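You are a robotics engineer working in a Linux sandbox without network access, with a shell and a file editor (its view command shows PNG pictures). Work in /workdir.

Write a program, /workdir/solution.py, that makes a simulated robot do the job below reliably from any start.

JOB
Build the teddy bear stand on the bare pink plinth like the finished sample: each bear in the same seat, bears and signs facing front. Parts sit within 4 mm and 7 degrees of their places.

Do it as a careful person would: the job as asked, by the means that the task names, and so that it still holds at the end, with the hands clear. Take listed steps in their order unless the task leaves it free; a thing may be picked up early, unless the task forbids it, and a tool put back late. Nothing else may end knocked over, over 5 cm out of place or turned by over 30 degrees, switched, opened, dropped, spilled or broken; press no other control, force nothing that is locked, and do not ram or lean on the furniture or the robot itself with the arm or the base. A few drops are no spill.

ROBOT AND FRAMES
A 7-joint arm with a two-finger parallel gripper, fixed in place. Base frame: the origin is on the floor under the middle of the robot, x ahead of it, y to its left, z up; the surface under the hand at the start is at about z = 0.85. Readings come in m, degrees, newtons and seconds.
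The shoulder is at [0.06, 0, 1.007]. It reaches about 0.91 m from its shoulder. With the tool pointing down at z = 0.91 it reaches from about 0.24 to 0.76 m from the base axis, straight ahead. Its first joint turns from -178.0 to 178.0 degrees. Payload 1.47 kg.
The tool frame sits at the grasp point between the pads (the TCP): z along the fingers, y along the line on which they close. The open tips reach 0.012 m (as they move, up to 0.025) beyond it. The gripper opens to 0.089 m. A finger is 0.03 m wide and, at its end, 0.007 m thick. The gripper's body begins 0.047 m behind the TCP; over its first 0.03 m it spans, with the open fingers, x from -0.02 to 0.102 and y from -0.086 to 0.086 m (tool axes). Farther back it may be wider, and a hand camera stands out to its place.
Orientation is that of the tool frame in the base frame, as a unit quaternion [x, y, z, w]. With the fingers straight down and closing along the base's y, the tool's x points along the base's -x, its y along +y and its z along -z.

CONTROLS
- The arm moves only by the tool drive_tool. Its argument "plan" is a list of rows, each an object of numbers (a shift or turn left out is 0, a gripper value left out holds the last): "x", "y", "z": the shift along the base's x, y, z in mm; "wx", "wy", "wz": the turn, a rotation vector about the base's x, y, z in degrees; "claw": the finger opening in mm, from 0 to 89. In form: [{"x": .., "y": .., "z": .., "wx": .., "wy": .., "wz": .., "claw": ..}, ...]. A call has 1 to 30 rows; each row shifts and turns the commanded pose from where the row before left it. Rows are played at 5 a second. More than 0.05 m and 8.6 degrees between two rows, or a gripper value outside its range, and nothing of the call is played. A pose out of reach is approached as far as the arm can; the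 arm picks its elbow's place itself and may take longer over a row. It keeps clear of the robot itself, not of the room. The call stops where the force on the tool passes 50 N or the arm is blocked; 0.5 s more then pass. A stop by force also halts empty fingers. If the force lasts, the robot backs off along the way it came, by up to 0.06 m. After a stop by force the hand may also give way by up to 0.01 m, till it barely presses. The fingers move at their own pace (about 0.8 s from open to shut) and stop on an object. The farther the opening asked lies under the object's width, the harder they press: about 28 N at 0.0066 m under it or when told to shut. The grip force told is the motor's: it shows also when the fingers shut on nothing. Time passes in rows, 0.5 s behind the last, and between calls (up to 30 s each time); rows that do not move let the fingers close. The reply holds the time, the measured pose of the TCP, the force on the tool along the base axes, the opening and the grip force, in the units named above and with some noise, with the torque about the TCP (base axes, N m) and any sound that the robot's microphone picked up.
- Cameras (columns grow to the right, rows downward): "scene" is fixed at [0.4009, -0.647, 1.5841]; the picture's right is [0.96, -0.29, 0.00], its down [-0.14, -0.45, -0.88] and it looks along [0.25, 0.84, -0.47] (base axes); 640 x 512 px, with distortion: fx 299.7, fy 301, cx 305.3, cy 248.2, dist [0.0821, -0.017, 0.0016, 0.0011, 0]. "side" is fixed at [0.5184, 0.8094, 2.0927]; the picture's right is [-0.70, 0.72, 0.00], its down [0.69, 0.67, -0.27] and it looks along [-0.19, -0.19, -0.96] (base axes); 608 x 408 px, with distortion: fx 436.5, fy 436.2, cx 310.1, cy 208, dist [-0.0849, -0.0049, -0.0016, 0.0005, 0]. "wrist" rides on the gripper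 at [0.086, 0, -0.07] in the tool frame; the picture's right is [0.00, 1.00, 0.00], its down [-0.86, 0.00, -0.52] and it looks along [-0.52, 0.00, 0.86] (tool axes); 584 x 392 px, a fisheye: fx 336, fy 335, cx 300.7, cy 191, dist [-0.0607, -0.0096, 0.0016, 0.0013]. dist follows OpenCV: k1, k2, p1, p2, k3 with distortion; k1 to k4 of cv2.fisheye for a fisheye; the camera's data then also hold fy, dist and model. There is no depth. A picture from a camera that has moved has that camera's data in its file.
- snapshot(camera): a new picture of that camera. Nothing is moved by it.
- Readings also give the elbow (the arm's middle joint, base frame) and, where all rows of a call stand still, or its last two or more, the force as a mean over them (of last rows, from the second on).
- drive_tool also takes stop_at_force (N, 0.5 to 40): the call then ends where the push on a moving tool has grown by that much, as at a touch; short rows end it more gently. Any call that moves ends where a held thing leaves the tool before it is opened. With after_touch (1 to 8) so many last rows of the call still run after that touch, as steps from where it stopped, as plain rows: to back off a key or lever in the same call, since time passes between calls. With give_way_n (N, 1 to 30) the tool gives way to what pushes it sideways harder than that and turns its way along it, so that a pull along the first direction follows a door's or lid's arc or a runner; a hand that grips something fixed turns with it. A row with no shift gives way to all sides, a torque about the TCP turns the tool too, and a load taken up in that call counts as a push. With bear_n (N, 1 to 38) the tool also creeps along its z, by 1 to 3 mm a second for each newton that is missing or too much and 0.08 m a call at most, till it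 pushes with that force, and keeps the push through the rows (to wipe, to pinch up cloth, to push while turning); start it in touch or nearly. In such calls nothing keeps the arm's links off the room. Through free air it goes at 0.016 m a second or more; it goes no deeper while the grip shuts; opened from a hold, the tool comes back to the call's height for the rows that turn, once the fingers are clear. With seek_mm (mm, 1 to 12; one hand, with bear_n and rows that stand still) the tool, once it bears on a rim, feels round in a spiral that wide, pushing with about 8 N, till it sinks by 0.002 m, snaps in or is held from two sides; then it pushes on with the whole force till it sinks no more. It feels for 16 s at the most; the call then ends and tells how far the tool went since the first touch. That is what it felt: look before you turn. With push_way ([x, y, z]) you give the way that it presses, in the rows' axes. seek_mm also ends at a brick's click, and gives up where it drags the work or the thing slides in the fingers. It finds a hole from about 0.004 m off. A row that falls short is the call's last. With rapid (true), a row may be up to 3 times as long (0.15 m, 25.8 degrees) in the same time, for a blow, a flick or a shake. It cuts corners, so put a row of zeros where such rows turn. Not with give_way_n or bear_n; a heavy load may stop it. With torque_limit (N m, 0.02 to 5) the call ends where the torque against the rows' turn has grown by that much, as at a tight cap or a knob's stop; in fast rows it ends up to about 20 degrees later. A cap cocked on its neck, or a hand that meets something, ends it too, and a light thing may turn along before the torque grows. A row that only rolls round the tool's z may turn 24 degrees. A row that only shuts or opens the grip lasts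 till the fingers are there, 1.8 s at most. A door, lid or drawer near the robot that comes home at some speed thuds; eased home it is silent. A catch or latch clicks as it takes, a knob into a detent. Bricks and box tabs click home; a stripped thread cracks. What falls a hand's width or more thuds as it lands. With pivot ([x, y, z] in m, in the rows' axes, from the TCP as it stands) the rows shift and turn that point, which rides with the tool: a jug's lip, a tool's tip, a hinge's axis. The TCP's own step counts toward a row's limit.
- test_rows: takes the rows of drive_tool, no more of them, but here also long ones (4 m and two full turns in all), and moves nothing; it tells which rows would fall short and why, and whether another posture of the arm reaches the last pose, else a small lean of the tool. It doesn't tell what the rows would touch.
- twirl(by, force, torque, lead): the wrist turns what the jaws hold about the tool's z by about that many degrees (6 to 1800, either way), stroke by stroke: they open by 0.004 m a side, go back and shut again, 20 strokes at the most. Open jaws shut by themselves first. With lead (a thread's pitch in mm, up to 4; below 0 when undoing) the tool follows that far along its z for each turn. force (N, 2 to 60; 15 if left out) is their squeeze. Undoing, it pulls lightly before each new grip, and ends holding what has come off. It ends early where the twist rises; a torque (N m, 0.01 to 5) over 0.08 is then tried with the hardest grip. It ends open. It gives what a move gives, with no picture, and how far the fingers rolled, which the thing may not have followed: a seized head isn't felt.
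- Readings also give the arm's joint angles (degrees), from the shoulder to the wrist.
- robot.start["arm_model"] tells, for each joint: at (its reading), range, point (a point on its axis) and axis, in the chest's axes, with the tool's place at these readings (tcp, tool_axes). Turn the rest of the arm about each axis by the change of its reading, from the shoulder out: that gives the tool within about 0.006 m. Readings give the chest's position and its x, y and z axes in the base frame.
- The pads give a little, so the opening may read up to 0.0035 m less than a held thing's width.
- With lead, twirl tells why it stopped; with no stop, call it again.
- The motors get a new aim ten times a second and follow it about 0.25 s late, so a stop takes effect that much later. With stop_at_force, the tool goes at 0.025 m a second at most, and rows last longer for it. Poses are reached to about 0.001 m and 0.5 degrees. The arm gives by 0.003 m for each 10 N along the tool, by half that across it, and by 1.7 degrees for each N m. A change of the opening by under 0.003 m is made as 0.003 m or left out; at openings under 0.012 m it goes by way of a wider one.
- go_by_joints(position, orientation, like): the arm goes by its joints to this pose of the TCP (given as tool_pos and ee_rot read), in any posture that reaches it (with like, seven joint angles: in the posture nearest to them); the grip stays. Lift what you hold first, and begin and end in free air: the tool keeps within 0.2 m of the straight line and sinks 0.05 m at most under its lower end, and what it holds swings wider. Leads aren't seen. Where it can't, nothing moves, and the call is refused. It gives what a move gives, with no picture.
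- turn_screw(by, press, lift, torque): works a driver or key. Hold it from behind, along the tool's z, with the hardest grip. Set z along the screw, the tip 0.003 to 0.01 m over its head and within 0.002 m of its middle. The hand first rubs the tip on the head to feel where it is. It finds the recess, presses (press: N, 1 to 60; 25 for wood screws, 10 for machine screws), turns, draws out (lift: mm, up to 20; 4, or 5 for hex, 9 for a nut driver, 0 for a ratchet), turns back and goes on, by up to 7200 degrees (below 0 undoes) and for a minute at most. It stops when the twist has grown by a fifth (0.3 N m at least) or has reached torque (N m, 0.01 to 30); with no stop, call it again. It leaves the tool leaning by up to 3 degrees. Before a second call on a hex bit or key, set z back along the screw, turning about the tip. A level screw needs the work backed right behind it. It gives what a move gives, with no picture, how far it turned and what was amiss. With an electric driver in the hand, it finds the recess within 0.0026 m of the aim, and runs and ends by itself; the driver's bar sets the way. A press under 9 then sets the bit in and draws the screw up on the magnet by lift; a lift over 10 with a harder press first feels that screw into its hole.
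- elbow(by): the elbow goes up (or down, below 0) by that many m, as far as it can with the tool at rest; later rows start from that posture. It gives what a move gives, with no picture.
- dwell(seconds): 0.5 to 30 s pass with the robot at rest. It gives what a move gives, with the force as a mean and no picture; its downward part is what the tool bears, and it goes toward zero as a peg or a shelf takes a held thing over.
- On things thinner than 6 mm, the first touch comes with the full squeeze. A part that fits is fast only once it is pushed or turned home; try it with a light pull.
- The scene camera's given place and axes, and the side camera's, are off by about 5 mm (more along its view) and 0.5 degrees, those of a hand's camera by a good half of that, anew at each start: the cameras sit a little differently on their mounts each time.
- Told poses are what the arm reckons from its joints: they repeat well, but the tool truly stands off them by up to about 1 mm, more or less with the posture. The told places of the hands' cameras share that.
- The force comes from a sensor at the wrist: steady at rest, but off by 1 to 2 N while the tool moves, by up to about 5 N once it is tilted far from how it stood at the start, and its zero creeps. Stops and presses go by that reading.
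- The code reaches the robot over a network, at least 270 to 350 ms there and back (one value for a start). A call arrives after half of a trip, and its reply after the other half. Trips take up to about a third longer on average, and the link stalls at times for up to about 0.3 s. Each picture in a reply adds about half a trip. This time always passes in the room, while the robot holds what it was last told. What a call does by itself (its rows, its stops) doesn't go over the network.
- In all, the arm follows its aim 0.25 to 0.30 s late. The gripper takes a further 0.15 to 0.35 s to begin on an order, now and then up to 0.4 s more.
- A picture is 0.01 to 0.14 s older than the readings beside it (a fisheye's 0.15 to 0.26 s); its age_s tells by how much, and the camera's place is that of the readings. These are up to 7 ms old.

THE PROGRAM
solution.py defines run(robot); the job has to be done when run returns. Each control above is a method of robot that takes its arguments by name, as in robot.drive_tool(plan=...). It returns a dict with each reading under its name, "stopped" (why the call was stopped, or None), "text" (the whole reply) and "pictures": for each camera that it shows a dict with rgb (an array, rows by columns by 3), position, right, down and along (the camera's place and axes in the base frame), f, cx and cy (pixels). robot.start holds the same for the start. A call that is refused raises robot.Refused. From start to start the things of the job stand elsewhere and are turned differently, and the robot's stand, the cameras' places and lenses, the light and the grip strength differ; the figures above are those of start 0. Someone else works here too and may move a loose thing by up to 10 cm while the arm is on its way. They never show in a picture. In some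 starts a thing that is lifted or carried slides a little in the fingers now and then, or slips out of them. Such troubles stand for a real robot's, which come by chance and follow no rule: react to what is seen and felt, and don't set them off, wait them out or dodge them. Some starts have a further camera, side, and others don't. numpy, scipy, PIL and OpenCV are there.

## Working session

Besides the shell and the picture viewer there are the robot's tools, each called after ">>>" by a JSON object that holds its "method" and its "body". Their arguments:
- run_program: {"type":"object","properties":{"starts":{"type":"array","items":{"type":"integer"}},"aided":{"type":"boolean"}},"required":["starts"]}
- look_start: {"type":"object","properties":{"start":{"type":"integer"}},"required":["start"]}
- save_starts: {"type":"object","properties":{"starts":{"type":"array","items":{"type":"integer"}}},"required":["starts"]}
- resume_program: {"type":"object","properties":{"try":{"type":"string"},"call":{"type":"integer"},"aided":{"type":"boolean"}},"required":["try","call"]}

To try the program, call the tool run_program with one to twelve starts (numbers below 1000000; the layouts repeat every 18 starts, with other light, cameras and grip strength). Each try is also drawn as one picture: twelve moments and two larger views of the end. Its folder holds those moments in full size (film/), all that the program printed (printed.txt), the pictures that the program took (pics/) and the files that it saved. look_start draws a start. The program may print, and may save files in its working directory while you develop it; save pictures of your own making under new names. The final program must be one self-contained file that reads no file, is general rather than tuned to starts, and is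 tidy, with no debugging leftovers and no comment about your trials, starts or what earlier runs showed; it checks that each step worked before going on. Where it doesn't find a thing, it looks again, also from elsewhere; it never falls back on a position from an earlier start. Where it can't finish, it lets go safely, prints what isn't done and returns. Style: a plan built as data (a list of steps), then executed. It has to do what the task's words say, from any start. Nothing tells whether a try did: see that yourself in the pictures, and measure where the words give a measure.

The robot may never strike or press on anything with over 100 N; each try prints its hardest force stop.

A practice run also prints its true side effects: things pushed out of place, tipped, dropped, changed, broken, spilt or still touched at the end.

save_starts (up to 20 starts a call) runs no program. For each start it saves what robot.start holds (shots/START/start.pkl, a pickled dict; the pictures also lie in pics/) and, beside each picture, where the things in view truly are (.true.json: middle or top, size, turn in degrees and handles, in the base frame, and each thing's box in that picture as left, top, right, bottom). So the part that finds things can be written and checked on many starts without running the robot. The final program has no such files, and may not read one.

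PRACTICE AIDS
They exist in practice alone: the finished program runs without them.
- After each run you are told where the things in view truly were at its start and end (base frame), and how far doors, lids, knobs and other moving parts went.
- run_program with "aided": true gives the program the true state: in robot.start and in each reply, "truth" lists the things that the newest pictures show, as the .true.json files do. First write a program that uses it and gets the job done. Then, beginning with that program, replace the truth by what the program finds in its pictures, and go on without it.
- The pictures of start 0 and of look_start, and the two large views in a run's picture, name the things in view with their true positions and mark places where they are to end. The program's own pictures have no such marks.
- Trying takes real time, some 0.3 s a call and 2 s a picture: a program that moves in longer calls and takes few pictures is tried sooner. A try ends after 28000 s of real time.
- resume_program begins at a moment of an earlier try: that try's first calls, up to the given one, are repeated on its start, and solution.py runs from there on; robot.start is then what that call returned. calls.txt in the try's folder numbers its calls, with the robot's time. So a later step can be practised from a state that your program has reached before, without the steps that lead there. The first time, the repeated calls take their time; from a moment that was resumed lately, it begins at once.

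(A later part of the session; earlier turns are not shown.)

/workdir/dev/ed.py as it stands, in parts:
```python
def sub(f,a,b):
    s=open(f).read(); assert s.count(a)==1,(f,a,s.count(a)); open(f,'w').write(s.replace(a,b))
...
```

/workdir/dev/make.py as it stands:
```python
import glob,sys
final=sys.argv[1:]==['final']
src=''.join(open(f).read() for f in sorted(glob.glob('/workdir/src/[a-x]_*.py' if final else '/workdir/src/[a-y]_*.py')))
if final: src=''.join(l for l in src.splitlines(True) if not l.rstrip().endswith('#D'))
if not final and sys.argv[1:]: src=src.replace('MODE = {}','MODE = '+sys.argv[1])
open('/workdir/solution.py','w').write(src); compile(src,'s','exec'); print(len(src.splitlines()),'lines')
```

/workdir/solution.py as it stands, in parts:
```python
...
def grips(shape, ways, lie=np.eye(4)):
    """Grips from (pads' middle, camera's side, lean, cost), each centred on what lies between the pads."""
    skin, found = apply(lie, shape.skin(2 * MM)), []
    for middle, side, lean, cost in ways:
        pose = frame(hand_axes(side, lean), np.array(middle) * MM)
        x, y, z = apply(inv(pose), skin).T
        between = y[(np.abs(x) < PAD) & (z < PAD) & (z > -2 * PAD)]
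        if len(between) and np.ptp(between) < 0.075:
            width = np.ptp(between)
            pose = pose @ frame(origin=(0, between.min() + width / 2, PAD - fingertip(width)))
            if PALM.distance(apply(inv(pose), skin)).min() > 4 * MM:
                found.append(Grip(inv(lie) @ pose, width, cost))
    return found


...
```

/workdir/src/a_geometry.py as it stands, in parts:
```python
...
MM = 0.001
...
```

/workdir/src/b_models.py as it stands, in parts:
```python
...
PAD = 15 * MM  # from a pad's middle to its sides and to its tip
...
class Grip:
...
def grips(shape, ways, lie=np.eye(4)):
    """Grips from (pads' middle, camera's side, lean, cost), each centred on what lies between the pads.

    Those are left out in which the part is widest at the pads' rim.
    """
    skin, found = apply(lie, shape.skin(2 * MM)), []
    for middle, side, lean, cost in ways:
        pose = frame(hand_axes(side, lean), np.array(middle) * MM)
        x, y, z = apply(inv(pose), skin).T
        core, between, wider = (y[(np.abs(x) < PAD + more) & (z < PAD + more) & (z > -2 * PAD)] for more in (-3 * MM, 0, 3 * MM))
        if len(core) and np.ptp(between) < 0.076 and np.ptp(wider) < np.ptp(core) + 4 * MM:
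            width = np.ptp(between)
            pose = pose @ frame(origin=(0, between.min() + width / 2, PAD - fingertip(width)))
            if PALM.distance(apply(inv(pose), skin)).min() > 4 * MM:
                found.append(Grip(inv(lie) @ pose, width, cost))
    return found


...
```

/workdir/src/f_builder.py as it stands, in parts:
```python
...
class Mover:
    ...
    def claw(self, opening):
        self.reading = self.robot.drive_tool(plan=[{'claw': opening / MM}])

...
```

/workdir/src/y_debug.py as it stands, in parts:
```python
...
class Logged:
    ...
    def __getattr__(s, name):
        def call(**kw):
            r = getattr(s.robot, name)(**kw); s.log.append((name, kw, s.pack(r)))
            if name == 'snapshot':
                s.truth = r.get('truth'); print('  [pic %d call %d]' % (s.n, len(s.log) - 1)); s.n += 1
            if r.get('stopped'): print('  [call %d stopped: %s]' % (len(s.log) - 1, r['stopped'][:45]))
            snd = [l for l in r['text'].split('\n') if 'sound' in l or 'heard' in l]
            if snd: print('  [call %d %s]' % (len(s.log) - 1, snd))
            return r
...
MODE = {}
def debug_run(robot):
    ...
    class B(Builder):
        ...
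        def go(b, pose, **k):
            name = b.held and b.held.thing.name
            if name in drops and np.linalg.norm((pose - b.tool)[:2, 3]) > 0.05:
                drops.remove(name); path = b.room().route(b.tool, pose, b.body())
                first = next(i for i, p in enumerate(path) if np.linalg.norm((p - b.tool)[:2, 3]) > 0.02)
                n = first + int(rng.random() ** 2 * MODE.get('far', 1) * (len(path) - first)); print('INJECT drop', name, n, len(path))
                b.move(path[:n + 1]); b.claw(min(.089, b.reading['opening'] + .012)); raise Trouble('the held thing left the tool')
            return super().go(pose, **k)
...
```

```bash
cd /workdir && sed -n 1,330p src/f_builder.py
```

```text
# ---------------------------------------------------------------- moving and looking

@dataclass(eq=False)
class Hold:
    thing: Thing
    grip: Grip
    pose: np.ndarray  # of the part, in the tool frame
    origin: np.ndarray  # where the part was taken from


class Mover:
    """Drives the arm and the fingers."""
    SAFE = TABLE + 0.28  # for the TCP over everything

    def __init__(self, robot):
        self.robot, self.reading, self.tool = robot, robot.start, tool_pose(robot.start)
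        self.arm, self.scene, self.held = Arm(robot.start), Scene(), None

    def room(self, but=None):
        return Room(self.arm, self.scene, self.held.thing if self.held else but)

    def follow(self, poses, step=0.045, claw=None, **guard):
        """Drives the tool through the poses and rests there. Gives why it was stopped, or None."""
        rows, last = [], self.tool
        for pose in poses:
            shift, turn = pose[:3, 3] - last[:3, 3], rotvec(pose[:3, :3] @ last[:3, :3].T) / DEG
            count = int(np.ceil(max(np.linalg.norm(shift) / step, np.linalg.norm(turn) / 8) - 1e-3))
            rows += [dict(zip(('x', 'y', 'z', 'wx', 'wy', 'wz'), np.round(np.r_[shift / MM, turn] / count, 3)))
                     for _ in range(count)]
            last = pose if count else last
        rows.append({'x': 0})
        if claw is not None:
            rows = [{**row, 'claw': claw / MM} for row in rows]
        for batch in np.array_split(rows, (len(rows) + 29) // 30):
            self.reading = self.robot.drive_tool(plan=list(batch), **guard)
            if self.reading['stopped']:
                break
        reached = tool_pose(self.reading)
        distance, angle = gap(reached, last)
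        self.tool = trued(last) if distance < 1.5 * MM and angle < 1 and not self.reading['stopped'] else reached
        return self.reading['stopped'] or ('the arm fell short' if distance > 6 * MM or angle > 3 else None)

    def move(self, poses, **options):
        stopped = self.follow(poses, **options)
        if stopped:
            raise Trouble(stopped)

    def claw(self, opening):
        self.reading = self.robot.drive_tool(plan=[{'claw': opening / MM}])

    def holding(self):
        return self.held is not None and self.reading['opening'] > max(self.held.grip.width / 2, 1.5 * MM)

    def body(self):
        hand = PALM + fingers(self.reading['opening'])
        return hand + self.held.thing.kind.bulk.at(self.held.pose) if self.held else hand

    def go(self, pose, **options):
        """Takes the hand to the pose by a clear route."""
        self.move(self.room().route(self.tool, pose, self.body()), **options)

    def above(self, pose):
        """A pose within reach high over this one; if need be the hand leans less there."""
        lean = unit(np.cross(pose[:3, 2], -UP)) * np.arccos(min(1, -pose[2, 2]))
        highs = (self.arm.raised(pivoted(pose, pose[:3, 3], share * lean), self.SAFE) for share in (0, 0.3, 0.6, 1))
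        return next((high for high in highs if high is not None), shifted(pose, (self.SAFE - pose[2, 3]) * UP))

    def rise(self):
        if self.tool[2, 3] < self.SAFE - 0.015:
            try:
                self.go(self.above(self.tool))
            except Trouble:
                self.follow([shifted(self.tool, (self.SAFE - self.tool[2, 3]) * UP)], stop_at_force=10)

    def jump(self, pose):
        """Goes to the pose by the joints, with the elbow up. Gives whether the robot found a way."""
        joints = self.arm.joints(pose)
        if joints is None:
            return False
        try:
            self.reading = self.robot.go_by_joints(position=list(pose[:3, 3]), like=list(joints / DEG),
                                                   orientation=list(Rotation.from_matrix(pose[:3, :3]).as_quat()))
        except self.robot.Refused:
            print('    refused', pose[:3, 3].round(3), (joints / DEG).round(), self.reading['joint angles'])  #D
            return False
        self.tool = tool_pose(self.reading)
        if self.reading['stopped']:
            raise Trouble(self.reading['stopped'])
        self.follow([])
        return True

    def fly(self, pose):
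        """Takes the hand to a pose high over everything; if need be by way of one halfway there."""
        self.rise()
        bearing = np.clip((self.arm.polar(self.tool)[0] + self.arm.polar(pose)[0]) / 2, -80 * DEG, 80 * DEG)
        halfway = frame(hand_axes(bearing / DEG, 0), self.arm.point(bearing, 0.4, self.SAFE + 0.05))
        if not (self.jump(pose) or (self.jump(halfway) and self.jump(pose))):
            raise Trouble('the arm cannot get there')


class Lookout(Mover):
    """Keeps the scene up to date with the wrist camera."""
    SETTLED = np.array([1.5 * MM, 1.5 * MM, 0.5 * MM, 0.1 * DEG, 0.1 * DEG, 0.5 * DEG])

    def __init__(self, robot):
        super().__init__(robot)
        self.camera = Camera(robot.start['pictures']['wrist'])
        self.survey = []  # the overviews from before the work begins

    def look(self):
        view = View(self.camera, self.robot.snapshot(camera='wrist')['pictures']['wrist'], self.reading)
        self.tool = shifted(view.tool, 0.6 * (self.tool - view.tool)[:3, 3])
        return view

    def look_at(self, target, ways):
        """Pictures of the target from high up, as near as can be to each (distance, turn from its bearing, slant)."""
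        bearing, views = self.arm.polar(frame(origin=target))[0] / DEG, []
        aim = apply(self.camera.seat, np.array([0, -0.08, 1.0])) - self.camera.seat[:3, 3]
        options = lattice(np.arange(-0.08, 0.25, 0.04), np.arange(-60, 61, 15), np.arange(-36, 60, 6))
        for way in ways:
            for distance, turn, slant in way + options[np.argsort(np.linalg.norm(options / [0.08, 30, 15], axis=1))]:
                axes = hand_axes(bearing + turn, slant + 27)
                pose = frame(axes, target - axes @ (self.camera.seat[:3, 3] + distance * aim))
                if pose[2, 3] > self.SAFE - 0.01 and self.arm.reaches(pose):
                    with contextlib.suppress(Trouble):
                        self.fly(pose)
                        views.append(self.look())
                    break
        return views

    def look_round(self, target):
        return self.look_at(target, [(0.36, -70, -28), (0.36, 0, 32), (0.36, 70, -28)])

    def sweep(self, bearings):
        """Pictures of the table at these bearings, by turns of its near and of its far part."""
        ways = itertools.cycle([(0.58, (0.46, 0, 20)), (0.68, (0.42, 0, -3))])
        return [view for bearing, (radius, way) in zip(bearings, ways)
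                for view in self.look_at(self.arm.point(bearing * DEG, radius, TABLE), [way])]

    @property
    def bearing(self):
        return self.arm.polar(frame(origin=self.scene.plinth.middle))[0] / DEG

    def find_plinth(self):
        """Finds the plinth, and from it how the camera sits on its mount."""
        plinth, first = self.scene.plinth, self.arm.polar(self.tool)[0] / DEG
        View(self.camera, self.robot.start['pictures']['wrist'], self.robot.start)
        self.claw(0.089)
        for aside in (0, 30, -30, 60, -60, 90, -90, 120, -120):
            seen = best_of(self.scene.leads(plinth, self.sweep([np.clip(first + aside, -120, 120)])))
            if seen.colour < 0.3:
                continue
            views = self.look_at(seen.pose[:3, 3], [(0.38, -80, -20), (0.38, 0, 0), (0.38, 80, -20)])
            seen = sight(PLINTH, turns(seen.pose, range(0, 360, 10)), views, 0.03) if views else best_of([])
            if seen.colour > 0.4:
                pose, outline = fit(PLINTH.shape, seen.pose, views, reaches=(10, 6, 4, 3, 2, 2), mount=True)
                print('plinth', pose[:3, 3], outline, self.camera.mount[:3, 3] / MM)  #D
                if outline > 0.65:
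                    plinth.pose, self.survey = pose, views
                    return
                self.camera.mount = np.eye(4)
        raise Trouble('the plinth was not found')

    def study_sample(self, point):
        """Which bear has which seat and which sign which socket, if the sample stands near this point; else None."""
        pose, views = frame(origin=(*point[:2], TABLE)), []
        for way in ((0.42, 0, 35), (0.42, 35, 25), (0.42, -35, 45)):
            views += self.look_at(pose[:3, 3] + 0.08 * UP, [way])
            seen = sight(SAMPLE, turns(pose, range(0, 360, 20)), views, 0.15) if views else best_of([])
            if seen.likely:
                pose = seen.pose
                seated, lead = read_sample(pose, views, BEARS, SEATS)
                posted, sign_lead = read_sample(pose, views, SIGNS, SIGN_SOCKETS)
                print('sample', [n[:3] for n in seated + posted], np.round([lead, sign_lead, seen.colour, seen.outline], 2))  #D
                if min(lead, sign_lead) > 0.25:
                    self.scene.sample.pose = pose
                    self.survey += views
                    return seated, posted
        return None

    def find_sample(self):
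        for aside in (0, 55, -55, 90, -90):
            if aside:
                far = self.arm.point(np.clip(self.bearing + aside, -120, 120) * DEG, 0.85, TABLE)
                self.survey += self.look_at(far, [(0.55, 0, 40)])
            for point in blobs('plinth', TABLE + SAMPLE.patch[0], SAMPLE.patch[1], self.survey)[:3]:
                layout = np.linalg.norm(point - self.scene.plinth.middle) > 0.18 and self.study_sample(point)
                if layout:
                    return layout
        raise Trouble('the sample could not be read')

    def take_stock(self):
        """Finds all things and maps the table. Gives the sample's bears and signs."""
        self.find_plinth()
        self.survey += self.sweep(self.bearing + np.arange(-60, 61, 15))
        layout = self.find_sample()
        things = sorted(self.scene.things, key=lambda thing: (bool(thing.kind.grips), -thing.kind.middle[2]))
        for sure in (True, False):
            for thing in things:
                if thing.pose is None:
                    leads = self.scene.leads(thing, self.survey)
                    seen = best_of(leads) if sure else self.follow_up(thing, leads, self.survey, fallen=False)
                    thing.lose(self.scene.plinth.pose)
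                    thing.met = seen.certain if sure else seen.likely
                    if thing.met:
                        thing.pose = seen.pose
        self.scene.carve(self.survey)
        return layout

    def follow_up(self, thing, leads, views, fallen):
        """The best sighting after a closer look at the doubtful leads. The new pictures are added to the views."""
        sightings = []
        for seen in leads[:3]:
            if seen.merit + 0.2 < best_of(sightings).merit:
                break
            if not seen.certain:
                point = apply(seen.pose, thing.kind.patch[0] * UP)
                close = self.look_round(point)
                views += close
                again = self.scene.examine(thing, point, close, fallen)
                seen = best_of([seen, again]) if again.outline > 0.3 and gap(seen.pose, again.pose)[0] < 0.01 else again
            sightings.append(seen)
            if seen.certain:
                break
        return best_of(sightings)

    def search(self, thing, views):
        """Looks for a lost thing in these pictures, then round its last place, then over the whole table."""
        seen = best_of([])
        for more in (list, lambda: self.look_round(thing.middle), lambda: self.sweep(self.bearing + np.arange(-60, 61, 15))):
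            views = views + more()
            if views:
                leads = self.scene.leads(thing, views, fallen=bool(thing.kind.grips))
                seen = best_of([seen, self.follow_up(thing, leads, views, fallen=bool(thing.kind.grips))])
            if seen.good:
                break
        if seen.likely:
            thing.pose, thing.met = seen.pose, True
            self.scene.clutter = self.scene.clutter[thing.kind.bulk.at(seen.pose).distance(self.scene.clutter) > 0.015]
            print('    found', thing.name, round(seen.colour, 2), round(seen.outline, 2), self.robot.off(thing, seen.pose))  #D

    def check(self, thing, views):
        """Whether the pictures show the thing about where it was; if so, it is there from now on."""
        kind, hiding = thing.kind, self.scene.hiding(thing, thing.pose)
        sides = 2 if kind.lettered else kind.sides
        seen = judge(kind, thing.pose, views, hiding=hiding)
        angles = range(0, 360 // sides, 15) if upright(thing.pose) else (0, -10, 10)
        moved = sight(kind, turns(thing.pose, angles), views, 0.015, hiding)
        if moved.merit > seen.merit + 0.05:
            seen = moved
            seen.pose = min(kind.alike(seen.pose, sides), key=lambda pose: gap(pose, thing.pose)[1])
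        print('    check', thing.name, round(seen.colour, 2), round(seen.outline, 2), 'moved %.1f mm %.1f deg' % tuple(np.array(gap(seen.pose, thing.pose)) * [1000, 1]), self.robot.off(thing, seen.pose))  #D
        if seen.likely:
            thing.pose = seen.pose
        return seen.likely

    def check_plinth(self, views):
        """Whether the pictures show the plinth where it was; if clearly so, its pose is taken from them."""
        plinth = self.scene.plinth
        hiding = self.scene.hiding(plinth, plinth.pose)
        if self.held:
            carried = self.held.thing.kind.shape.at(self.tool @ self.held.pose).blank()
            hiding = hiding + carried if hiding else carried
        pose, outline = fit(PLINTH.shape, plinth.pose, views, self.SETTLED, hiding=hiding, reaches=(4, 3, 2, 2))
        print('    plinth', round(outline, 2), ((pose - plinth.pose)[:3, 3] / MM).round(1), round(gap(pose, plinth.pose)[1], 2))  #D
        if outline > 0.7:
            self.scene.move_plinth(pose)
        return outline > 0.45

    def refind_plinth(self, views):
        """Looks for the plinth round its last place."""
        plinth = self.scene.plinth
        seen = sight(PLINTH, turns(plinth.pose, range(-90, 91, 10)), views, 0.12)
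        pose, outline = fit(PLINTH.shape, seen.pose, views, hiding=self.scene.hiding(plinth, seen.pose))
        print('    plinth again', round(seen.colour, 2), round(outline, 2), gap(pose, plinth.pose))  #D
        if outline > 0.55:
            self.scene.move_plinth(pose)

    def check_held(self, view):
        """Finds how the part sits in the fingers: as it did, unless a slide fits the picture clearly better."""
        kind, pose = self.held.thing.kind, view.tool @ self.held.pose
        about = view.tool @ frame(origin=(0, 0, fingertip(self.held.grip.width) - PAD))
        firm = np.array([1.5 * MM, 0.5 * MM, 0.3 * MM, 0.3 * DEG, 0.3 * DEG, 0.4 * DEG])
        loose = np.array([5 * MM, 1 * MM, 5 * MM, 1.5 * DEG, 5 * DEG, 1.5 * DEG])
        seen = judge(kind, pose, [view], firm, about=about)
        slid = [judge(kind, pose, [view], loose, about=about)]
        if seen.outline < 0.7:
            line = np.arange(-12, 13, 3) * MM
            shifts = lattice(line, [0], line) @ view.tool[:3, :3].T
            for angles in np.arange(-28, 29, 4).reshape(-1, 3):
                poses = [pivoted(pose, about[:3, 3], angle * DEG * about[:3, 1]) for angle in angles]
                slid.append(judge(kind, match(kind.shape, poses, [view], shifts)[0], [view], loose, about=about))
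        slid = best_of(slid)
        risen = max(0, (apply(slid.pose, kind.middle) - apply(pose, kind.middle))[2])
        doubt = 0.12 + min(0.2, 0.05 * risen / MM) + 0.008 * gap(slid.pose, pose)[1]
        print('    held %.2f %.2f | %.2f %.2f' % (seen.colour, seen.outline, slid.colour, slid.outline), end=' ')  #D
        if slid.likely and slid.merit > seen.merit + doubt:
            seen = slid
            print('SLID', end=' ')  #D
        change = inv(about) @ seen.pose @ self.held.grip.pose @ inv(view.tool) @ about  #D
        print((change[:3, 3] / MM).round(1), (rotvec(change[:3, :3]) / DEG).round(1), self.robot.off(self.held.thing, seen.pose))  #D
        self.held.pose = inv(view.tool) @ seen.pose

    def missed(self, thing, views):
        """Whether the pictures have a good view of the thing's place and do not show it there."""
        seeing = [view for view in best_views(thing.middle, views) if self.scene.exposed(thing, view) > 0.4]
        return len(seeing) > 1 and not self.check(thing, seeing)

    def audit(self, point, spared):
        """Looks round this point, checks all parts near it but the spared, and searches for what is lost."""
        views = self.look_round(point)
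        if views and np.linalg.norm(self.scene.plinth.middle - point) < 0.2 and not self.check_plinth(views):
            self.refind_plinth(views)
        parts = [part for name, part in self.scene.parts.items() if name not in spared]
        lost = [part for part in parts if part.pose is None]
        missed = [part for part in parts
                  if part not in lost and np.linalg.norm(part.middle - point) < 0.2 and self.missed(part, views)]
        for part in missed:
            part.lose(part.pose)
        for part in lost + missed:
            if part in missed:
                part.pose = part.last
                if not self.missed(part, views):
                    continue
                part.lose(part.last)
            self.search(part, views if np.linalg.norm(part.middle - point) < 0.12 else [])


# ---------------------------------------------------------------- the job
```

```bash
cd /workdir && sed -n 331,620p src/f_builder.py; cat dev/dry.py dev/ed.py
```

```text
@dataclass
class Step:
    part: str
    place: np.ndarray  # on the plinth
    needs: tuple = ()  # the parts that bear it
    after: tuple = ()  # the parts that it would be in the way of


def make_plan(seated, posted):
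    """The steps from the ground up, given the sample's bears seat by seat and its signs socket by socket."""
    def frame_step(name, **order):
        return Step(name, FRAME[name][1], **order)
    return [
        frame_step('left post'),
        frame_step('right post'),
        frame_step('long step', needs=('left post', 'right post')),
        *(Step(bear, seat, after=('long step',)) for bear, seat in zip(seated[:3], SEATS[:3])),
        *(Step(bear, seat, needs=('long step',)) for bear, seat in zip(seated[3:5], SEATS[3:5])),
        frame_step('tall post', after=('long step', *seated[3:5])),
        frame_step('square step', needs=('tall post',), after=('long step', *seated[3:5])),
        *(Step(sign, socket) for sign, socket in zip(posted, SIGN_SOCKETS)),
        Step(seated[5], SEATS[5], needs=('square step',)),
    ]


class Builder(Lookout):
    """Works through the plan."""
    TRIES = 10  # for each step
    CLOSE, HOME = (2.8 * MM, 5), (4 * MM, 7)  # how far a part may be seen off its place: loose, and felt to go home
    HOPS = [radius * MM * euler(z=angle)[0] for radius, count in ((0, 3), (0.9, 5), (1.8, 8), (2.8, 10))
            for angle in np.arange(count) * 360 / count]  # where to try a part that meets the rim of its hole

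    def __init__(self, robot):
        super().__init__(robot)
        self.plan, self.tries = [], collections.Counter()
        self.taken = collections.defaultdict(list)  # for each part, the tool's poses in which it was to be taken

    # ---- one part

    def pick(self, thing, grip):
        take = thing.pose @ grip.pose
        opening, _ = self.room(but=thing).spread(grip, [take, backed(take, 0.025)])
        self.fly(self.above(backed(take, APPROACH)))
        view = self.look()
        if view.shows(thing.middle) and not self.check(thing, [view]):
            raise Trouble(f'the {thing.name} is not where it was')
        self.go(backed(thing.pose @ grip.pose, APPROACH), claw=opening)
        if not self.check(thing, [self.look()]) or gap(thing.pose @ grip.pose, take)[1] > 12:
            raise Trouble(f'the {thing.name} is not as it was')
        take = thing.pose @ grip.pose
        self.move([backed(take, APPROACH - 0.005)])
        self.move([take], step=0.005, stop_at_force=8)
        if not self.check(thing, [self.look()]) or np.greater(gap(thing.pose @ grip.pose, take), (4 * MM, 8)).any():
            raise Trouble(f'the {thing.name} has moved')
        self.move([thing.pose @ grip.pose], step=0.005, stop_at_force=8)
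        self.claw(0)
        print('    grip', self.reading['opening'], round(grip.width, 4), self.reading['grasp_force'], self.reading['ft_force'])  #D
        if abs(self.reading['opening'] - grip.width) > (5 if upright(thing.pose) else 9) * MM or self.reading['opening'] < MM:
            self.claw(opening)
            raise Trouble(f'the fingers did not close on the {thing.name} as they should')
        self.held = Hold(thing, grip, inv(grip.pose), thing.pose)
        thing.lose(thing.pose)
        self.move([shifted(self.tool, thing.kind.lift)], step=0.012)

    def hover(self, pose):
        """Carries the held part to over this pose, high enough for one that has slid down; gives a picture from there."""
        low = shifted(pose, self.held.thing.kind.lift) @ inv(self.held.pose)
        high = shifted(low, 0.02 * UP)
        self.go(high if self.arm.reaches(high) and self.room().clearance(self.body(), [high]) > 3 * MM else low)
        view = self.look()
        self.check_held(view)
        return view

    def line_up(self, place, height):
        """Brings the held part to this height over its place, guided by the camera; gives the tool's pose for it."""
        kind = self.held.thing.kind
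        skew = min(1, 0.5 * MM / kind.bulk.half[0, 0] / DEG) if kind.sunk else 2
        for _ in range(5):
            view = self.look()
            self.check_held(view)
            self.check_plinth([view])
            part, goal = self.tool @ self.held.pose, shifted(self.scene.plinth.pose @ place, height * UP)
            distance, angle = gap(part, goal)
            if distance < 2.5 * MM and angle < skew:
                break
            tool = goal @ inv(self.held.pose) if angle > skew else shifted(self.tool, (goal - part)[:3, 3])
            if angle > 4 and self.room().room_for(self.held.grip, [shifted(tool, -height * UP), tool]) < MM:
                raise Trouble(f'the {self.held.thing.name} has turned too far in the fingers')
            self.move([shifted(tool, max(0, part[2, 3] - goal[2, 3]) * UP), tool], step=0.01)
        return shifted(self.tool, (goal - self.tool @ self.held.pose)[:3, 3])

    def lower(self, over, height, force):
        """Lowers the held part from this pose till it is borne; gives how much higher that is than expected."""
        self.follow([over, shifted(over, -(height + 8 * MM) * UP)], step=0.003, stop_at_force=force)
        high = self.tool[2, 3] - over[2, 3] + height
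        print('    seated', round(high / MM, 1), self.reading['ft_force'])  #D
        if not self.holding():
            raise Trouble(f'the {self.held.thing.name} slipped out')
        if not self.reading['stopped'] and high < -7 * MM:
            raise Trouble(f'nothing bears the {self.held.thing.name}')
        return high

    def put(self, place):
        """Sets the held part at this place on the plinth."""
        thing, plinth = self.held.thing, self.scene.plinth
        sunk = thing.kind.sunk
        if not self.check_plinth([self.hover(plinth.pose @ place)]):
            self.refind_plinth(self.look_at(plinth.middle, [(0.4, 0, 0)]) or [self.look()])
            self.hover(plinth.pose @ place)
        height = sunk + 3 * MM
        for aside in self.HOPS if sunk else self.HOPS[:2]:
            high = self.lower(shifted(self.line_up(place, height), aside), height, 6 if sunk else 4)
            if high < max(sunk / 2, 5 * MM):
                self.let_go(plinth.pose @ place)
                return
            self.move([shifted(self.tool, max(height - high, 3 * MM) * UP)])
        raise Trouble(f'the {thing.name} did not go home')

    def set_down(self, pose):
        """Sets the held part at this pose on the table or in the holder."""
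        lift = self.held.thing.kind.lift
        self.hover(pose)
        self.hover(pose)
        over = shifted(pose, lift) @ inv(self.held.pose)
        for aside in self.HOPS[:8]:
            self.move([over], step=0.012)
            if self.lower(shifted(over, aside), lift[2], 4) < 8 * MM:
                self.let_go(pose)
                return
        raise Trouble(f'something is under the {self.held.thing.name}')

    def let_go(self, pose):
        """Leaves the held part where it is borne, and checks that it stands at this pose."""
        thing, ways = self.held.thing, [shifted(self.tool, 0.045 * UP), backed(self.tool, 0.045)]
        self.claw(self.room().spread(self.held.grip, [self.tool, ways[0]])[0])
        self.held, thing.pose = None, pose
        rooms = [self.room().clearance(self.body(), self.arm.sweep(self.tool, away)) for away in ways]
        back = self.tool[2, 2] > -np.cos(45 * DEG) and rooms[1] > rooms[0] - MM and self.arm.reaches(ways[1])
        self.move([ways[int(back)]], step=0.02)
        if not self.check(thing, [self.look()]):
            raise Trouble(f'the {thing.name} is not seen where it was put')

    def do(self, move):
        self.taken[move.thing.name].append(move.thing.pose @ move.grip.pose)
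        self.pick(move.thing, move.grip)
        self.leave(move.place)

    def leave(self, pose):
        if self.scene.on_plinth(pose[:3, 3]) and upright(pose):
            self.put(inv(self.scene.plinth.pose) @ pose)
        else:
            self.set_down(pose)

    def parking(self):
        """A place for the held part: where it came from, else the nearest that is free."""
        room, kind, part = self.room(), self.held.thing.kind, self.tool @ self.held.pose
        places = [place for lie in [np.eye(4), kind.rest_like(part)] for place in room.free_places(kind, lie)]
        places.sort(key=lambda place: np.dot(gap(place, part), [500, 1]))
        for place in [self.held.origin] * (not self.scene.on_plinth(self.held.origin[:3, 3])) + places:
            if room.room_for(self.held.grip, [place @ inv(self.held.pose)]) > MM:
                return place
        raise Trouble('there is no free place')

    def free_hand(self):
        """Sets down whatever the fingers still hold, and takes the hand up."""
        if self.holding():
            with contextlib.suppress(Trouble):
                self.move([shifted(self.tool, self.held.thing.kind.lift)], step=0.012)
                self.set_down(self.parking())
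        if self.holding():
            self.follow([shifted(self.tool, (TABLE - self.tool[2, 3]) * UP)], step=0.004, stop_at_force=4)
            self.claw(min(self.reading['opening'] + 0.012, 0.089))
        if self.held:
            self.held.thing.lose(self.tool @ self.held.pose)
            self.held = None
        self.follow([shifted(self.tool, 0.03 * UP)], step=0.012)
        self.rise()
        self.claw(0.089)

    # ---- what comes next

    def in_place(self, step):
        thing = self.scene.parts[step.part]
        limits, places = self.HOME if thing.kind.sunk else self.CLOSE, thing.kind.alike(self.scene.plinth.pose @ step.place)
        return thing.pose is not None and any(np.less(gap(thing.pose, place), limits).all() for place in places)

    def bearers(self):
        """The parts that are known to be in place because they bear others that are."""
        names = set()
        for step in reversed(self.plan):
            if step.part in names or self.in_place(step):
                names.update(step.needs)
        return names

    def open_steps(self):
        return [step for step in self.plan if step.part not in self.bearers() and not self.in_place(step)]

    def given_up(self):
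        return {name for name, count in self.tries.items() if count >= self.TRIES}

    def ready(self, step):
        """Whether what bears the part is in place, and nothing else lies where it is to go."""
        waiting = {other.part for other in self.open_steps()}
        place = self.scene.parts[step.part].kind.bulk.at(self.scene.plinth.pose @ step.place)
        others = [self.scene.parts[name] for name in waiting - {step.part}]
        return waiting.isdisjoint(step.needs) and all(
            place.distance(apply(other.pose, other.kind.skin)).min() > 0 for other in others if other.pose is not None)

    def due(self, patient):
        """The steps that may come next: of parts that lie astray on the plinth, then in the plan's order."""
        steps = {step.part: step for step in self.open_steps() if step.part not in self.given_up()}
        astray = [part.name for part in self.scene.others() if part.name in steps and self.scene.on_plinth(part.middle)]
        free = [name for name, step in steps.items() if self.ready(step) and not (patient and steps.keys() & step.after)]
        return [steps[name] for name in dict.fromkeys(astray + free)]

    def stations(self, step, room, least):
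        """Where the part may go next, the best first: its place, upright somewhere else, somewhere as it lies."""
        thing, place = self.scene.parts[step.part], self.scene.plinth.pose @ step.place
        kind, ready = thing.kind, self.ready(step)
        if ready and (upright(thing.pose) or kind.lettered):
            yield kind.alike(place)
        standing = kind.alike(place, 4) * ready if kind.lettered else room.free_places(kind, np.eye(4))
        yield room.onward(kind, standing, kind.alike(place), least) if ready and upright(thing.pose) else standing
        if kind.holds and not upright(thing.pose):
            yield room.onward(kind, room.free_places(kind, kind.rest_like(thing.pose)), standing, least)

    def move_for(self, step, least):
        """A move with this much room round the hand that takes the part to its place or nearer to that; or None."""
        thing = self.scene.parts[step.part]
        if thing.pose is None:
            self.tries[step.part] += 3
            self.search(thing, [])
        room = self.room(but=thing)
        grips = [] if thing.pose is None else thing.kind.grips_at(thing.pose)
        if any(room.room_to_take(thing.kind, grip, thing.pose) > least for grip in grips):
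            for places in self.stations(step, room, least):
                if move := room.choose(thing, places, least, self.taken[step.part]):
                    return move
        print('    no grip', thing.name, least)  #D
        return None

    def next_move(self):
        """The first due move with room to spare; failing that with less room, or out of the plan's order."""
        for patient, least in ((True, 6 * MM), (True, 3 * MM), (False, 3 * MM), (False, 0.5 * MM)):
            for step in self.due(patient):
                if move := self.move_for(step, least):
                    return move
        return None

    # ---- the whole

    def work(self):
        """Makes the moves that can be made; after any trouble it looks at how things stand."""
        while move := self.next_move():
            print(move.thing.name, self.reading['clock'])  #D
            self.tries[move.thing.name] += 1
            try:
                self.do(move)
            except (Trouble, self.robot.Refused) as trouble:
                print(f'{move.thing.name}: {trouble}')
                self.free_hand()
                self.audit(move.thing.middle, self.bearers() | self.given_up())

    def run(self):
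        try:
            self.plan = make_plan(*self.take_stock())
            for _ in range(4):
                self.work()
                print('final look', self.reading['clock'])  #D
                for step in self.due(patient=False):
                    self.audit(self.scene.parts[step.part].middle, self.bearers() | self.given_up())
                self.audit(self.scene.plinth.middle + 0.06 * UP, self.bearers() | self.given_up())
                if not self.due(patient=False):
                    break
        except (Trouble, self.robot.Refused) as trouble:
            print(f'Stopped: {trouble}')
            self.free_hand()
        missing = [step.part for step in self.open_steps()] if self.plan else list(self.scene.parts)
        print(f'Not in place: {", ".join(missing)}.' if missing else 'The stand is built.')


def run(robot):
    return debug_run(robot)  #D
    Builder(robot).run()
# kinematic dry run of the plan on the surveyed layouts
exec(open('/workdir/dev/lib.py').read())
import io
class Dry(Builder):
    def __init__(b,run,s,i=0):
        b.scene,b.arm,x=scene_of(run,s,i); b.held=None; b.tool=x['tool']; b.reading={'opening':.089,'clock':0}; b.notes=[]
        names=[p[0] for p in x['plan']]; b.plan=make_plan([n for n in names if 'bear' in n],[n for n in names if 'sign' in n]); b.tries=collections.Counter(); b.taken=collections.defaultdict(list)
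        for t in b.scene.things:
            if t.pose is None and t.name=='heart sign': t.pose=TP([u for u in truth0(s) if u['name']==t.name][0])
    def search(b,*a): pass
    def move(b,poses,**k): b.tool=poses[-1]; b.top=max(p[2,3] for p in poses)
    def play(b):
        while (m:=b.next_move()):
            th,g=m.thing,m.grip; b.tries[th.name]+=1; b.taken[th.name].append(th.pose@g.pose); note=th.name.replace(' bear','').replace(' ','_')
            try:
                take=th.pose@g.pose; b.reading['opening']=.089; b.tool=b.above(backed(take,APPROACH))
                if not b.arm.reaches(b.tool): raise Trouble('high')
                b.reading['opening']=g.width+.016; b.go(backed(take,APPROACH)); b.held=Hold(th,g,inv(g.pose),th.pose); old=th.pose; th.pose=None; b.reading['opening']=g.width
                b.tool=shifted(take,th.kind.lift); b.go(shifted(m.place,th.kind.lift)@g.pose); th.pose=m.place; b.held=None
                b.reading['opening']=g.width+.016; b.tool=shifted(m.place@g.pose,.045*UP); b.go(b.above(b.tool))
            except Trouble as e:
                note+=f'!{e}'
                if b.held: th.pose=old; b.held=None
            if m.room<.008: note+=f'({m.room*1000:.0f})'
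            if not b.scene.on_plinth(m.place[:3,3]): note+='>T' if upright(m.place) else '>L'
            b.notes.append(note)
        return ' '.join(b.notes)+' | OPEN '+str([s.part for s in b.open_steps()])
if __name__=='__main__' and sys.argv[0].endswith('dry.py'):
    for s in map(int,sys.argv[1:]):
        b=Dry(LAY[s],s); t=time.time()
        with contextlib.redirect_stdout(io.StringIO()): r=b.play()
        print(s,r,round(time.time()-t),'s',flush=True)
def sub(f,a,b):
    s=open(f).read(); assert s.count(a)==1,(f,a,s.count(a)); open(f,'w').write(s.replace(a,b))
def cut(f,a,b,new):
    s=open(f).read(); i=s.index(a); j=s.index(b,i) if b else len(s); open(f,'w').write(s[:i]+new+s[j:])
G,M,V,S,E,F,Y=['/workdir/src/'+n+'.py' for n in 'a_geometry b_models c_vision d_scene e_motion f_builder y_debug'.split()]
```

```bash
cd /workdir && cat > /tmp/e.py <<'EOF'
exec(open('/workdir/dev/ed.py').read())
sub(M,'''    """Grips from (pads' middle, camera's side, lean, cost), each centred on what lies between the pads.

    Those are left out in which the part is widest at the pads' rim.
    """
''','''    """Grips from (pads' middle, camera's side, lean, cost), each centred on what lies between the pads."""
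''')
sub(M,'''        core, between, wider = (y[(np.abs(x) < PAD + more) & (z < PAD + more) & (z > -2 * PAD)] for more in (-3 * MM, 0, 3 * MM))
        if len(core) and np.ptp(between) < 0.076 and np.ptp(wider) < np.ptp(core) + 4 * MM:
''','''        between = y[(np.abs(x) < PAD) & (z < PAD) & (z > -2 * PAD)]
        if len(between) and np.ptp(between) < 0.075:
''')
sub(Y,"b.claw(min(.089, b.reading['opening'] + .012)); raise","b.claw(min(.089, b.reading['opening'] + .012)); b.held.grip = Grip(b.held.grip.pose, 1, 0); raise")
sub(Y,"            r = getattr(s.robot, name)(**kw);","            if s.log[-1][2]['clock'] - s.start['clock'] > MODE.get('cap', 2400): raise SystemExit('cap')\n            r = getattr(s.robot, name)(**kw);")
EOF
python /tmp/e.py && python dev/make.py && cat dev/lib.py dev/score.py dev/drops.py; ls runs* tries* 2>/dev/null | head -50; ls
```

```text
1848 lines
import pickle,glob,time,sys
exec(''.join(open(f).read() for f in sorted(glob.glob('/workdir/src/[a-y]_*.py'))))
np.set_printoptions(precision=3,suppress=True,linewidth=170)
def alltruth(L):
    out=[]
    for r in L:
        for t in r.get('truth') or []:
            if not any(o['name']==t['name'] and np.linalg.norm(np.array(o['centre'])-t['centre'])<0.004 for o in out): out.append(t)
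    return out
def TP(t): return frame(euler(z=t['yaw']),(t['centre'][0],t['centre'][1],t['foot_top_z'][0]))
def toolof(r): return frame(Rotation.from_quat(r['ee_rot']).as_matrix(),r['tool_pos'])
def load(run,s,first=()):
    L=pickle.load(open(f'/workdir/runs/{run}_start{s}/log.pkl','rb')); st=pickle.load(open(f'/workdir/shots/{s%18}/start.pkl','rb'))
    cam=Camera(st['pictures']['wrist']); View(cam,st['pictures']['wrist'],st)
    V=[View(cam,r['pictures']['wrist'],r['last']) for r in L]
    for v,r in zip(V,L): v.tag=r['tag']; v.truth=r.get('truth')
    return cam,V,alltruth(L)
def yawof(p): return np.degrees(np.arctan2(p[1,0],p[0,0]))
def err(p,t,sym=360): 
    q=TP(t); return np.r_[(p[:3,3]-q[:3,3])*1000,(yawof(p)-yawof(q)+sym/2)%sym-sym/2].round(1)
def draw(v,shs,box=None,z=2,mask=False):
    im=v.rgb[:,:,::-1].copy(); x0,y0,x1,y1=box or (0,0,584,392)
    if mask: im[cv2.morphologyEx(v.open.astype(np.uint8),cv2.MORPH_GRADIENT,np.ones((2,2)))>0]=(255,255,0)
    im=cv2.resize(im[y0:y1,x0:x1],None,fx=z,fy=z,interpolation=cv2.INTER_CUBIC)
    for sh in shs:
        for p in (v.contour(sh)[1]-[x0,y0]+0.5)*z-0.5: cv2.circle(im,(int(p[0]*16),int(p[1]*16)),14,(0,255,0),-1,cv2.LINE_AA,4)
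    return im
def crop(v,sh,r=60,z=3):
    c=v.project(sh.centre.mean(0)).astype(int); c=np.clip(c,r,[584-r,392-r]); return draw(v,[sh],(c[0]-r,c[1]-r,c[0]+r,c[1]+r),z)
def sheet(ims,n,f='/tmp/m.png'):
    ims=list(ims)
    while len(ims)%n: ims.append(ims[0]*0)
    cv2.imwrite(f,np.vstack([np.hstack(ims[i:i+n]) for i in range(0,len(ims),n)]))
def loadlog(run,s):
    L=pickle.load(open(glob.glob(f'/workdir/runs/{int(run):03d}_start{s}/log.pkl')[0],'rb'))
    for n,k,r in L:
        for p in (r.get('pictures') or {}).values():
            if p['rgb'].ndim<3: p['rgb']=cv2.imdecode(p['rgb'],1)
    return L
def views(run,s):
    L=loadlog(run,s); st=L[0][2]; cam=Camera(st['pictures']['wrist']); View(cam,st['pictures']['wrist'],st); V=[]; last=st
    for i,(n,k,r) in enumerate(L[1:],1):
        if n=='snapshot':
            v=View(cam,r['pictures']['wrist'],last); v.truth=r.get('truth'); v.call=i; v.last=last; V.append(v)
        elif 'tool_pos' in r: last=r
    return cam,V,L
def calib(cam,V,s):
    T=json.load(open(f'/workdir/shots/{s%18}/pics/000_side.true.json'))['things']; t=[t for t in T if 'plinth' in t['name']][0]
    return fit(PLINTH.shape,TP(t),V[1:4],reaches=(10,6,4,3,2,2),mount=True)
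import json
def pics(V,ix,n=4,z=.7): sheet([cv2.putText(cv2.resize(V[i].rgb[:,:,::-1],None,fx=z,fy=z),str(i),(5,20),0,.7,(0,255,255),2) for i in ix],n)
def scene_of(run,s,i):
    x=pickle.load(open(f'/workdir/runs/{int(run):03d}_start{s}/states.pkl','rb'))[i]; L=pickle.load(open(f'/workdir/runs/{int(run):03d}_start{s}/log.pkl','rb'))
    sc=Scene()
    for t in sc.things: t.pose,t.last=x['poses'][t.name]
    sc.clutter,sc.bare=x['clutter'],x['bare']; return sc,Arm(L[0][2]),x
def topmap(sc,f='/tmp/m.png',extra=(),k=700):
    im=np.full((int(1.25*k),int(1.35*k),3),255,np.uint8); P=lambda p:(int((p[0]+.35)*k),int((1.0-p[1])*k))
    for p in sc.bare: cv2.circle(im,P(p),1,(200,255,200),-1)
    for p in sc.clutter[np.argsort(sc.clutter[:,2])]: cv2.circle(im,P(p),3,tuple(int(c) for c in cv2.applyColorMap(np.uint8([[min(255,(p[2]-TABLE)*900)]]),cv2.COLORMAP_JET)[0,0]),-1)
    for t in sc.others():
        for p in apply(t.pose,t.kind.skin): cv2.circle(im,P(p),1,(0,0,0),-1)
        cv2.putText(im,t.name,P(t.middle),0,.4,(0,0,255))
    for p in extra: cv2.circle(im,P(p),2,(255,0,255),-1)
    cv2.circle(im,P((.06,0)),5,(0,0,0),-1); cv2.imwrite(f,im); return im
LAY={s:(25 if s in (0,3,5,7,12) else 26) for s in range(17)}
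def truth0(s):
    out=[]
    for f in glob.glob(f'/workdir/shots/{s}/pics/*.true.json'):
        for t in json.load(open(f))['things']:
            if not any(o['name']==t['name'] and np.linalg.norm(np.array(o['centre'])-t['centre'])<0.004 for o in out): out.append(t)
    return out
import pickle,glob,sys,re,numpy as np
PL={'short post':[(-85,3.5,45),(85,3.5,45)],'long step':[(0,3.5,77)],'tall post':[(0,65.5,72.5)],'square step':[(0,65.5,132)],'sale sign':[(100,71.5,95)],'heart sign':[(-100,71.5,88.5)],
 'pocket bear':[(0,-60,63),(-80,-60,63),(80,-60,63),(-38,3.5,120),(38,3.5,120),(0,65.5,175)]}
SY={'short post':90,'tall post':90,'square step':90,'long step':180}
for d in sorted(glob.glob(f'/workdir/runs/{int(sys.argv[1]):03d}_start*'),key=lambda d:int(d.split('start')[1])):
    L=pickle.load(open(d+'/log.pkl','rb')); S=[r['truth'] for n,k,r in L if n=='snapshot' and r.get('truth')][-3:]
    txt=open(d+'/debug.txt').read(); out=[]
    if S:
        T=[t for s in S[::-1] for t in s]; P=[t for t in T if 'plinth' in t['name']]
        if P:
            P=P[0]; a=np.radians(P['yaw']); R=np.array([[np.cos(a),-np.sin(a),0],[np.sin(a),np.cos(a),0],[0,0,1]]); worst=[0,0]
            for n,ps in PL.items():
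                for p in ps:
                    g=R@p+np.r_[P['centre'][:2],.85]*1000; ts=[t for t in T if t['name']==n]
                    if not ts: out.append(n+' unseen'); continue
                    t=min(ts,key=lambda t:np.linalg.norm(np.array(t['centre'])*1000-g)); e=np.linalg.norm(np.array(t['centre'])*1000-g); sy=SY.get(n,360)
                    y=max(abs((t['yaw']-P['yaw']+sy/2)%sy-sy/2),t['tilt']); worst=np.maximum(worst,[e,y])
                    if e>2.5 or y>3: out.append(f'{n}{p[:2]} {e:.1f}mm {y:.0f}deg')
            out.insert(0,f'worst {worst[0]:.1f}mm {worst[1]:.0f}deg')
    ev=[l.strip()[:110] for l in txt.split('\n') if re.search(r'^[a-z ]+: |SLID|heard|found|refused|again|Error|Not in|stopped: (?!stopped in row \d+: the force on the tool cha)',l)]
    hops=len(re.findall('seated',txt)); pl=[float(x) for x in re.findall(r'    plinth (0\.\d+|0|1\.0) \[',txt)]
    print(d.split('/')[-1],'|',' '.join(out),'| seated',hops,'plinth min',min(pl,default=None),'clock',L[-2][2].get('clock') or L[-1][2].get('clock'))
    for e in ev[:int(sys.argv[2]) if len(sys.argv)>2 else 12]: print('     ',e)
# collects drop cases: (run,start,name,scene before, look-round views, true entry)
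exec(open('/workdir/dev/lib.py').read())
import re,io
def tname(name): return 'pocket bear' if 'bear' in name else 'short post' if name in('left post','right post') else name
def cases(run,s):
    cam,V,L=views(run,s); S=pickle.load(open(f'/workdir/runs/{run:03d}_start{s}/states.pkl','rb')); n=0
    for l in open(f'/workdir/runs/{run:03d}_start{s}/debug.txt'):
        m=re.match(r'\s*\[pic (\d+)',l)
        if m: n=int(m[1])
        m=re.match(r'(INJECT drop (\w+ \w+)|(\w+ \w+): stopped in row \d+: the held)',l)
        if not m: continue
        name=m[2] or m[3]; i=max(k for k,x in enumerate(S) if x['call']<=V[n].call); sc,arm,x=scene_of(run,s,i); cam.mount=x['mount']
        high=[k for k in range(n+1,min(n+9,len(V))) if V[k].tool[2,3]>1.115 and V[k].last['opening']>.08][:3]
        before=[t for v in V[:n+1] for t in v.truth or []]
        new=[t for k in range(high[0],min(high[0]+12,len(V))) for t in V[k].truth or [] if t['name']==tname(name) and not any(o['name']==t['name'] and np.linalg.norm(np.subtract(o['centre'],t['centre']))<.004 for o in before)]
        drop=[r for k,(nm,kw,r) in enumerate(L) if k>V[n].call and nm=='drive_tool' and (r['stopped'] or ('claw' in kw['plan'][0] and kw['plan'][0]['claw']>0))][0]
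        th=sc.parts[name]; th.lose(frame(th.pose[:3,:3] if th.pose is not None else np.eye(3),np.array(drop['tool_pos'])-th.kind.middle))
        if (run,s,name)==(28,10,'sale sign'): high=[39,40,41]
        yield dict(tag=f'{run}/{s}/{n}',name=name,scene=sc,arm=arm,thing=th,views=[V[k] for k in high],V=V,ix=high,true=new[0] if new else None)
def off(thing,pose,t):
    c=apply(pose,np.array([0,0,thing.kind.bulk.corners()[...,2].max()/2])); return round(np.linalg.norm(c-t['centre'])*1000,1) if t else -1
RUNS=[(27,7),(28,4),(28,6),(28,9),(28,10),(28,13),(28,14)]
if sys.argv[0].endswith('drops.py'):
  for run,s in RUNS[int(sys.argv[1])::2]:
    for c in cases(run,s):
        t=time.time()
        with contextlib.redirect_stdout(io.StringIO()): ls=c['scene'].leads(c['thing'],c['views'],fallen=True)
        for j,x in enumerate(ls[:3]):
            if x.merit>.6 and off(c['thing'],x.pose,c['true'])>6: cv2.imwrite(f"/tmp/f_{c['tag'].replace('/','_')}_{j}.png",np.hstack([cv2.putText(crop(v,c['thing'].kind.shape.at(x.pose),60,2),c['tag']+' %.2f %.2f'%(x.colour,x.outline),(3,15),0,.5,(0,255,255),1) for v in c['views']]))
        print(c['tag'],c['name'],c['ix'],'true tilt',c['true'] and c['true']['tilt'],[(round(float(x.colour),2),round(float(x.outline),2),float(off(c['thing'],x.pose,c['true'])),round(np.degrees(np.arccos(x.pose[2,2]*.99999)))) for x in ls[:3]],round(time.time()-t),'s',flush=True)
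runs:
002_start7
003_start0
004_start0
005_start0
006_start0
007_start0
007_start1
007_start10
007_start11
007_start2
007_start3
007_start4
007_start5
007_start6
007_start7
007_start8
007_start9
008_start0
009_start6
010_start0
011_start0
012_start0
013_start0
014_start0
015_start0
016_start0
017_start0
018_start0
019_start0
020_start0
021_start0
022_start1
022_start2
022_start3
023_start1
024_start0
024_start11
024_start2
025_start0
025_start12
025_start3
025_start5
025_start7
025_start8
026_start1
026_start10
026_start11
026_start13
026_start14
dev
pics
runs
shots
solution.py
src
start0
```

```bash
cd /workdir && export OMP_NUM_THREADS=1 OPENBLAS_NUM_THREADS=1 && cat dev/stock.py; ls runs/028_start9 runs/028_start9/pics | head -30; timeout 560 python dev/stock.py
```

```text
# stock.py run:start ... : the finding of the parts in the logged survey pictures
exec(open('/workdir/dev/lib.py').read())
import io
NAMES=Logged.NAMES
def one(a):
    run,s=map(int,a.split(':')); cam,V,L=views(run,s); old,arm,x=scene_of(run,s,0); cam.mount=x['mount']; V=[v for v in V if v.call<=x['call']][1:]
    T=[t for v in V for t in v.truth or []]; sc=Scene(); sc.plinth.pose,sc.sample.pose=old.plinth.pose,old.sample.pose; out=[a]; t0=time.time(); m=[]
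    for th in sorted(sc.things[2:],key=lambda t:(bool(t.kind.grips),-t.kind.middle[2])):
        with contextlib.redirect_stdout(io.StringIO()): ls=sc.leads(th,V)
        name=NAMES.get(th.name,'pocket bear' if 'bear' in th.name else th.name)
        def e(l):
            t=min((t for t in T if t['name']==name),key=lambda t:np.linalg.norm(TP(t)[:3,3]-l.pose[:3,3])); return err(l.pose,t,360/th.kind.sides if th.name!='holder' else 180)
        if not ls: out.append(f'{th.name} NONE'); continue
        bad=np.abs(e(ls[0])[:3]).max()>3.5 or abs(e(ls[0])[3])>6; m.append(ls[0].merit)
        if bad or not ls[0].certain: out.append(f'{th.name} '+' '.join(f'{l.colour:.2f}/{l.outline:.2f}'+('' if np.abs(e(l)[:3]).max()<3.5 and abs(e(l)[3])<6 else f'X{e(l)}' if l is ls[0] else 'x') for l in ls[:2]))
        if ls[0].likely: th.pose=ls[0].pose
    return ' | '.join(out)+f' || {np.mean(m):.2f} {time.time()-t0:.0f}s'
if __name__=='__main__':
    import multiprocessing as mp
    A=sys.argv[1:] or [f'27:{s}' for s in (0,3,5,7,8,12)]+[f'28:{s}' for s in (4,6,9,10,13,14)]+[f'26:{s}' for s in (1,2,11,15,16)]
    for r in mp.Pool(2).imap(one,A): print(r,flush=True)
runs/028_start9:
calls.txt
debug.txt
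film
film.png
log.pkl
pics
printed.txt
solution.py
states.pkl

runs/028_start9/pics:
000_scene.json
000_scene.png
000_side.json
000_side.png
000_wrist.json
000_wrist.png
005_wrist.json
005_wrist.png
008_wrist.json
008_wrist.png
012_wrist.json
012_wrist.png
016_wrist.json
016_wrist.png
019_wrist.json
019_wrist.png
023_wrist.json
023_wrist.png
27:0 | red bear 0.37/0.60 | white bear 0.47/0.49 0.42/0.34x || 1.00 16s
27:3 | heart sign 0.28/0.40 | sale sign 0.31/0.64 | white bear 0.52/0.51 0.39/0.33x || 0.94 17s
27:5 | heart sign 0.26/0.59 | sale sign NONE | tall post 0.20/0.57 | red bear 0.32/0.56 | white bear 0.47/0.50 0.27/0.35x || 0.89 20s
27:7 | heart sign 0.46/0.51 | red bear 0.32/0.61 || 0.97 17s
27:8 | white bear 0.51/0.49 0.23/0.40x || 1.03 11s
27:12 | red bear 0.31/0.56 | white bear 0.43/0.41 0.26/0.32x || 0.95 18s
28:4 | red bear 0.35/0.61 | white bear 0.45/0.52 0.28/0.41x || 0.99 16s
28:6 | red bear 0.36/0.56 | white bear 0.57/0.46 0.34/0.27x || 0.97 15s
28:9 | tall post 0.58/0.61X[  1.5   2.6  -0.2 -15. ] | red bear 0.33/0.57 | white bear 0.43/0.49 0.27/0.32x || 0.96 14s
28:10 | red bear 0.34/0.61 | white bear 0.45/0.51 0.33/0.29x || 1.00 18s
28:13 | red bear 0.31/0.53 | yellow bear 0.48/0.54 | white bear 0.44/0.49 0.34/0.27x || 0.91 19s
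28:14 | red bear 0.26/0.55 | white bear 0.57/0.46 0.37/0.31x || 0.94 16s
26:1 || 1.01 12s
26:2 | heart sign 0.29/0.41 | sale sign 0.26/0.64 | tall post 0.35/0.51X[  0.6   1.2   0.  -21.5] 0.13/0.37x | white bear 0.47/0.51 0.41/0.24x || 0.91 19s
26:11 | heart sign 0.24/0.43 | sale sign 0.41/0.57 | tall post 0.34/0.57 0.43/0.29x | red bear 0.35/0.61X[4.  0.8 0.1 0.3] | white bear 0.54/0.46 0.36/0.29x || 0.92 22s
26:15 | heart sign 0.25/0.49 | tall post 0.34/0.53X[ -1.    1.8   0.  -16.6] 0.19/0.30x | red bear 0.36/0.60 | white bear 0.47/0.55 0.39/0.33x || 0.94 20s
26:16 | right post 0.25/0.66 0.58/0.39x | red bear 0.34/0.62 | white bear 0.50/0.45 0.23/0.29x || 0.95 16s
```

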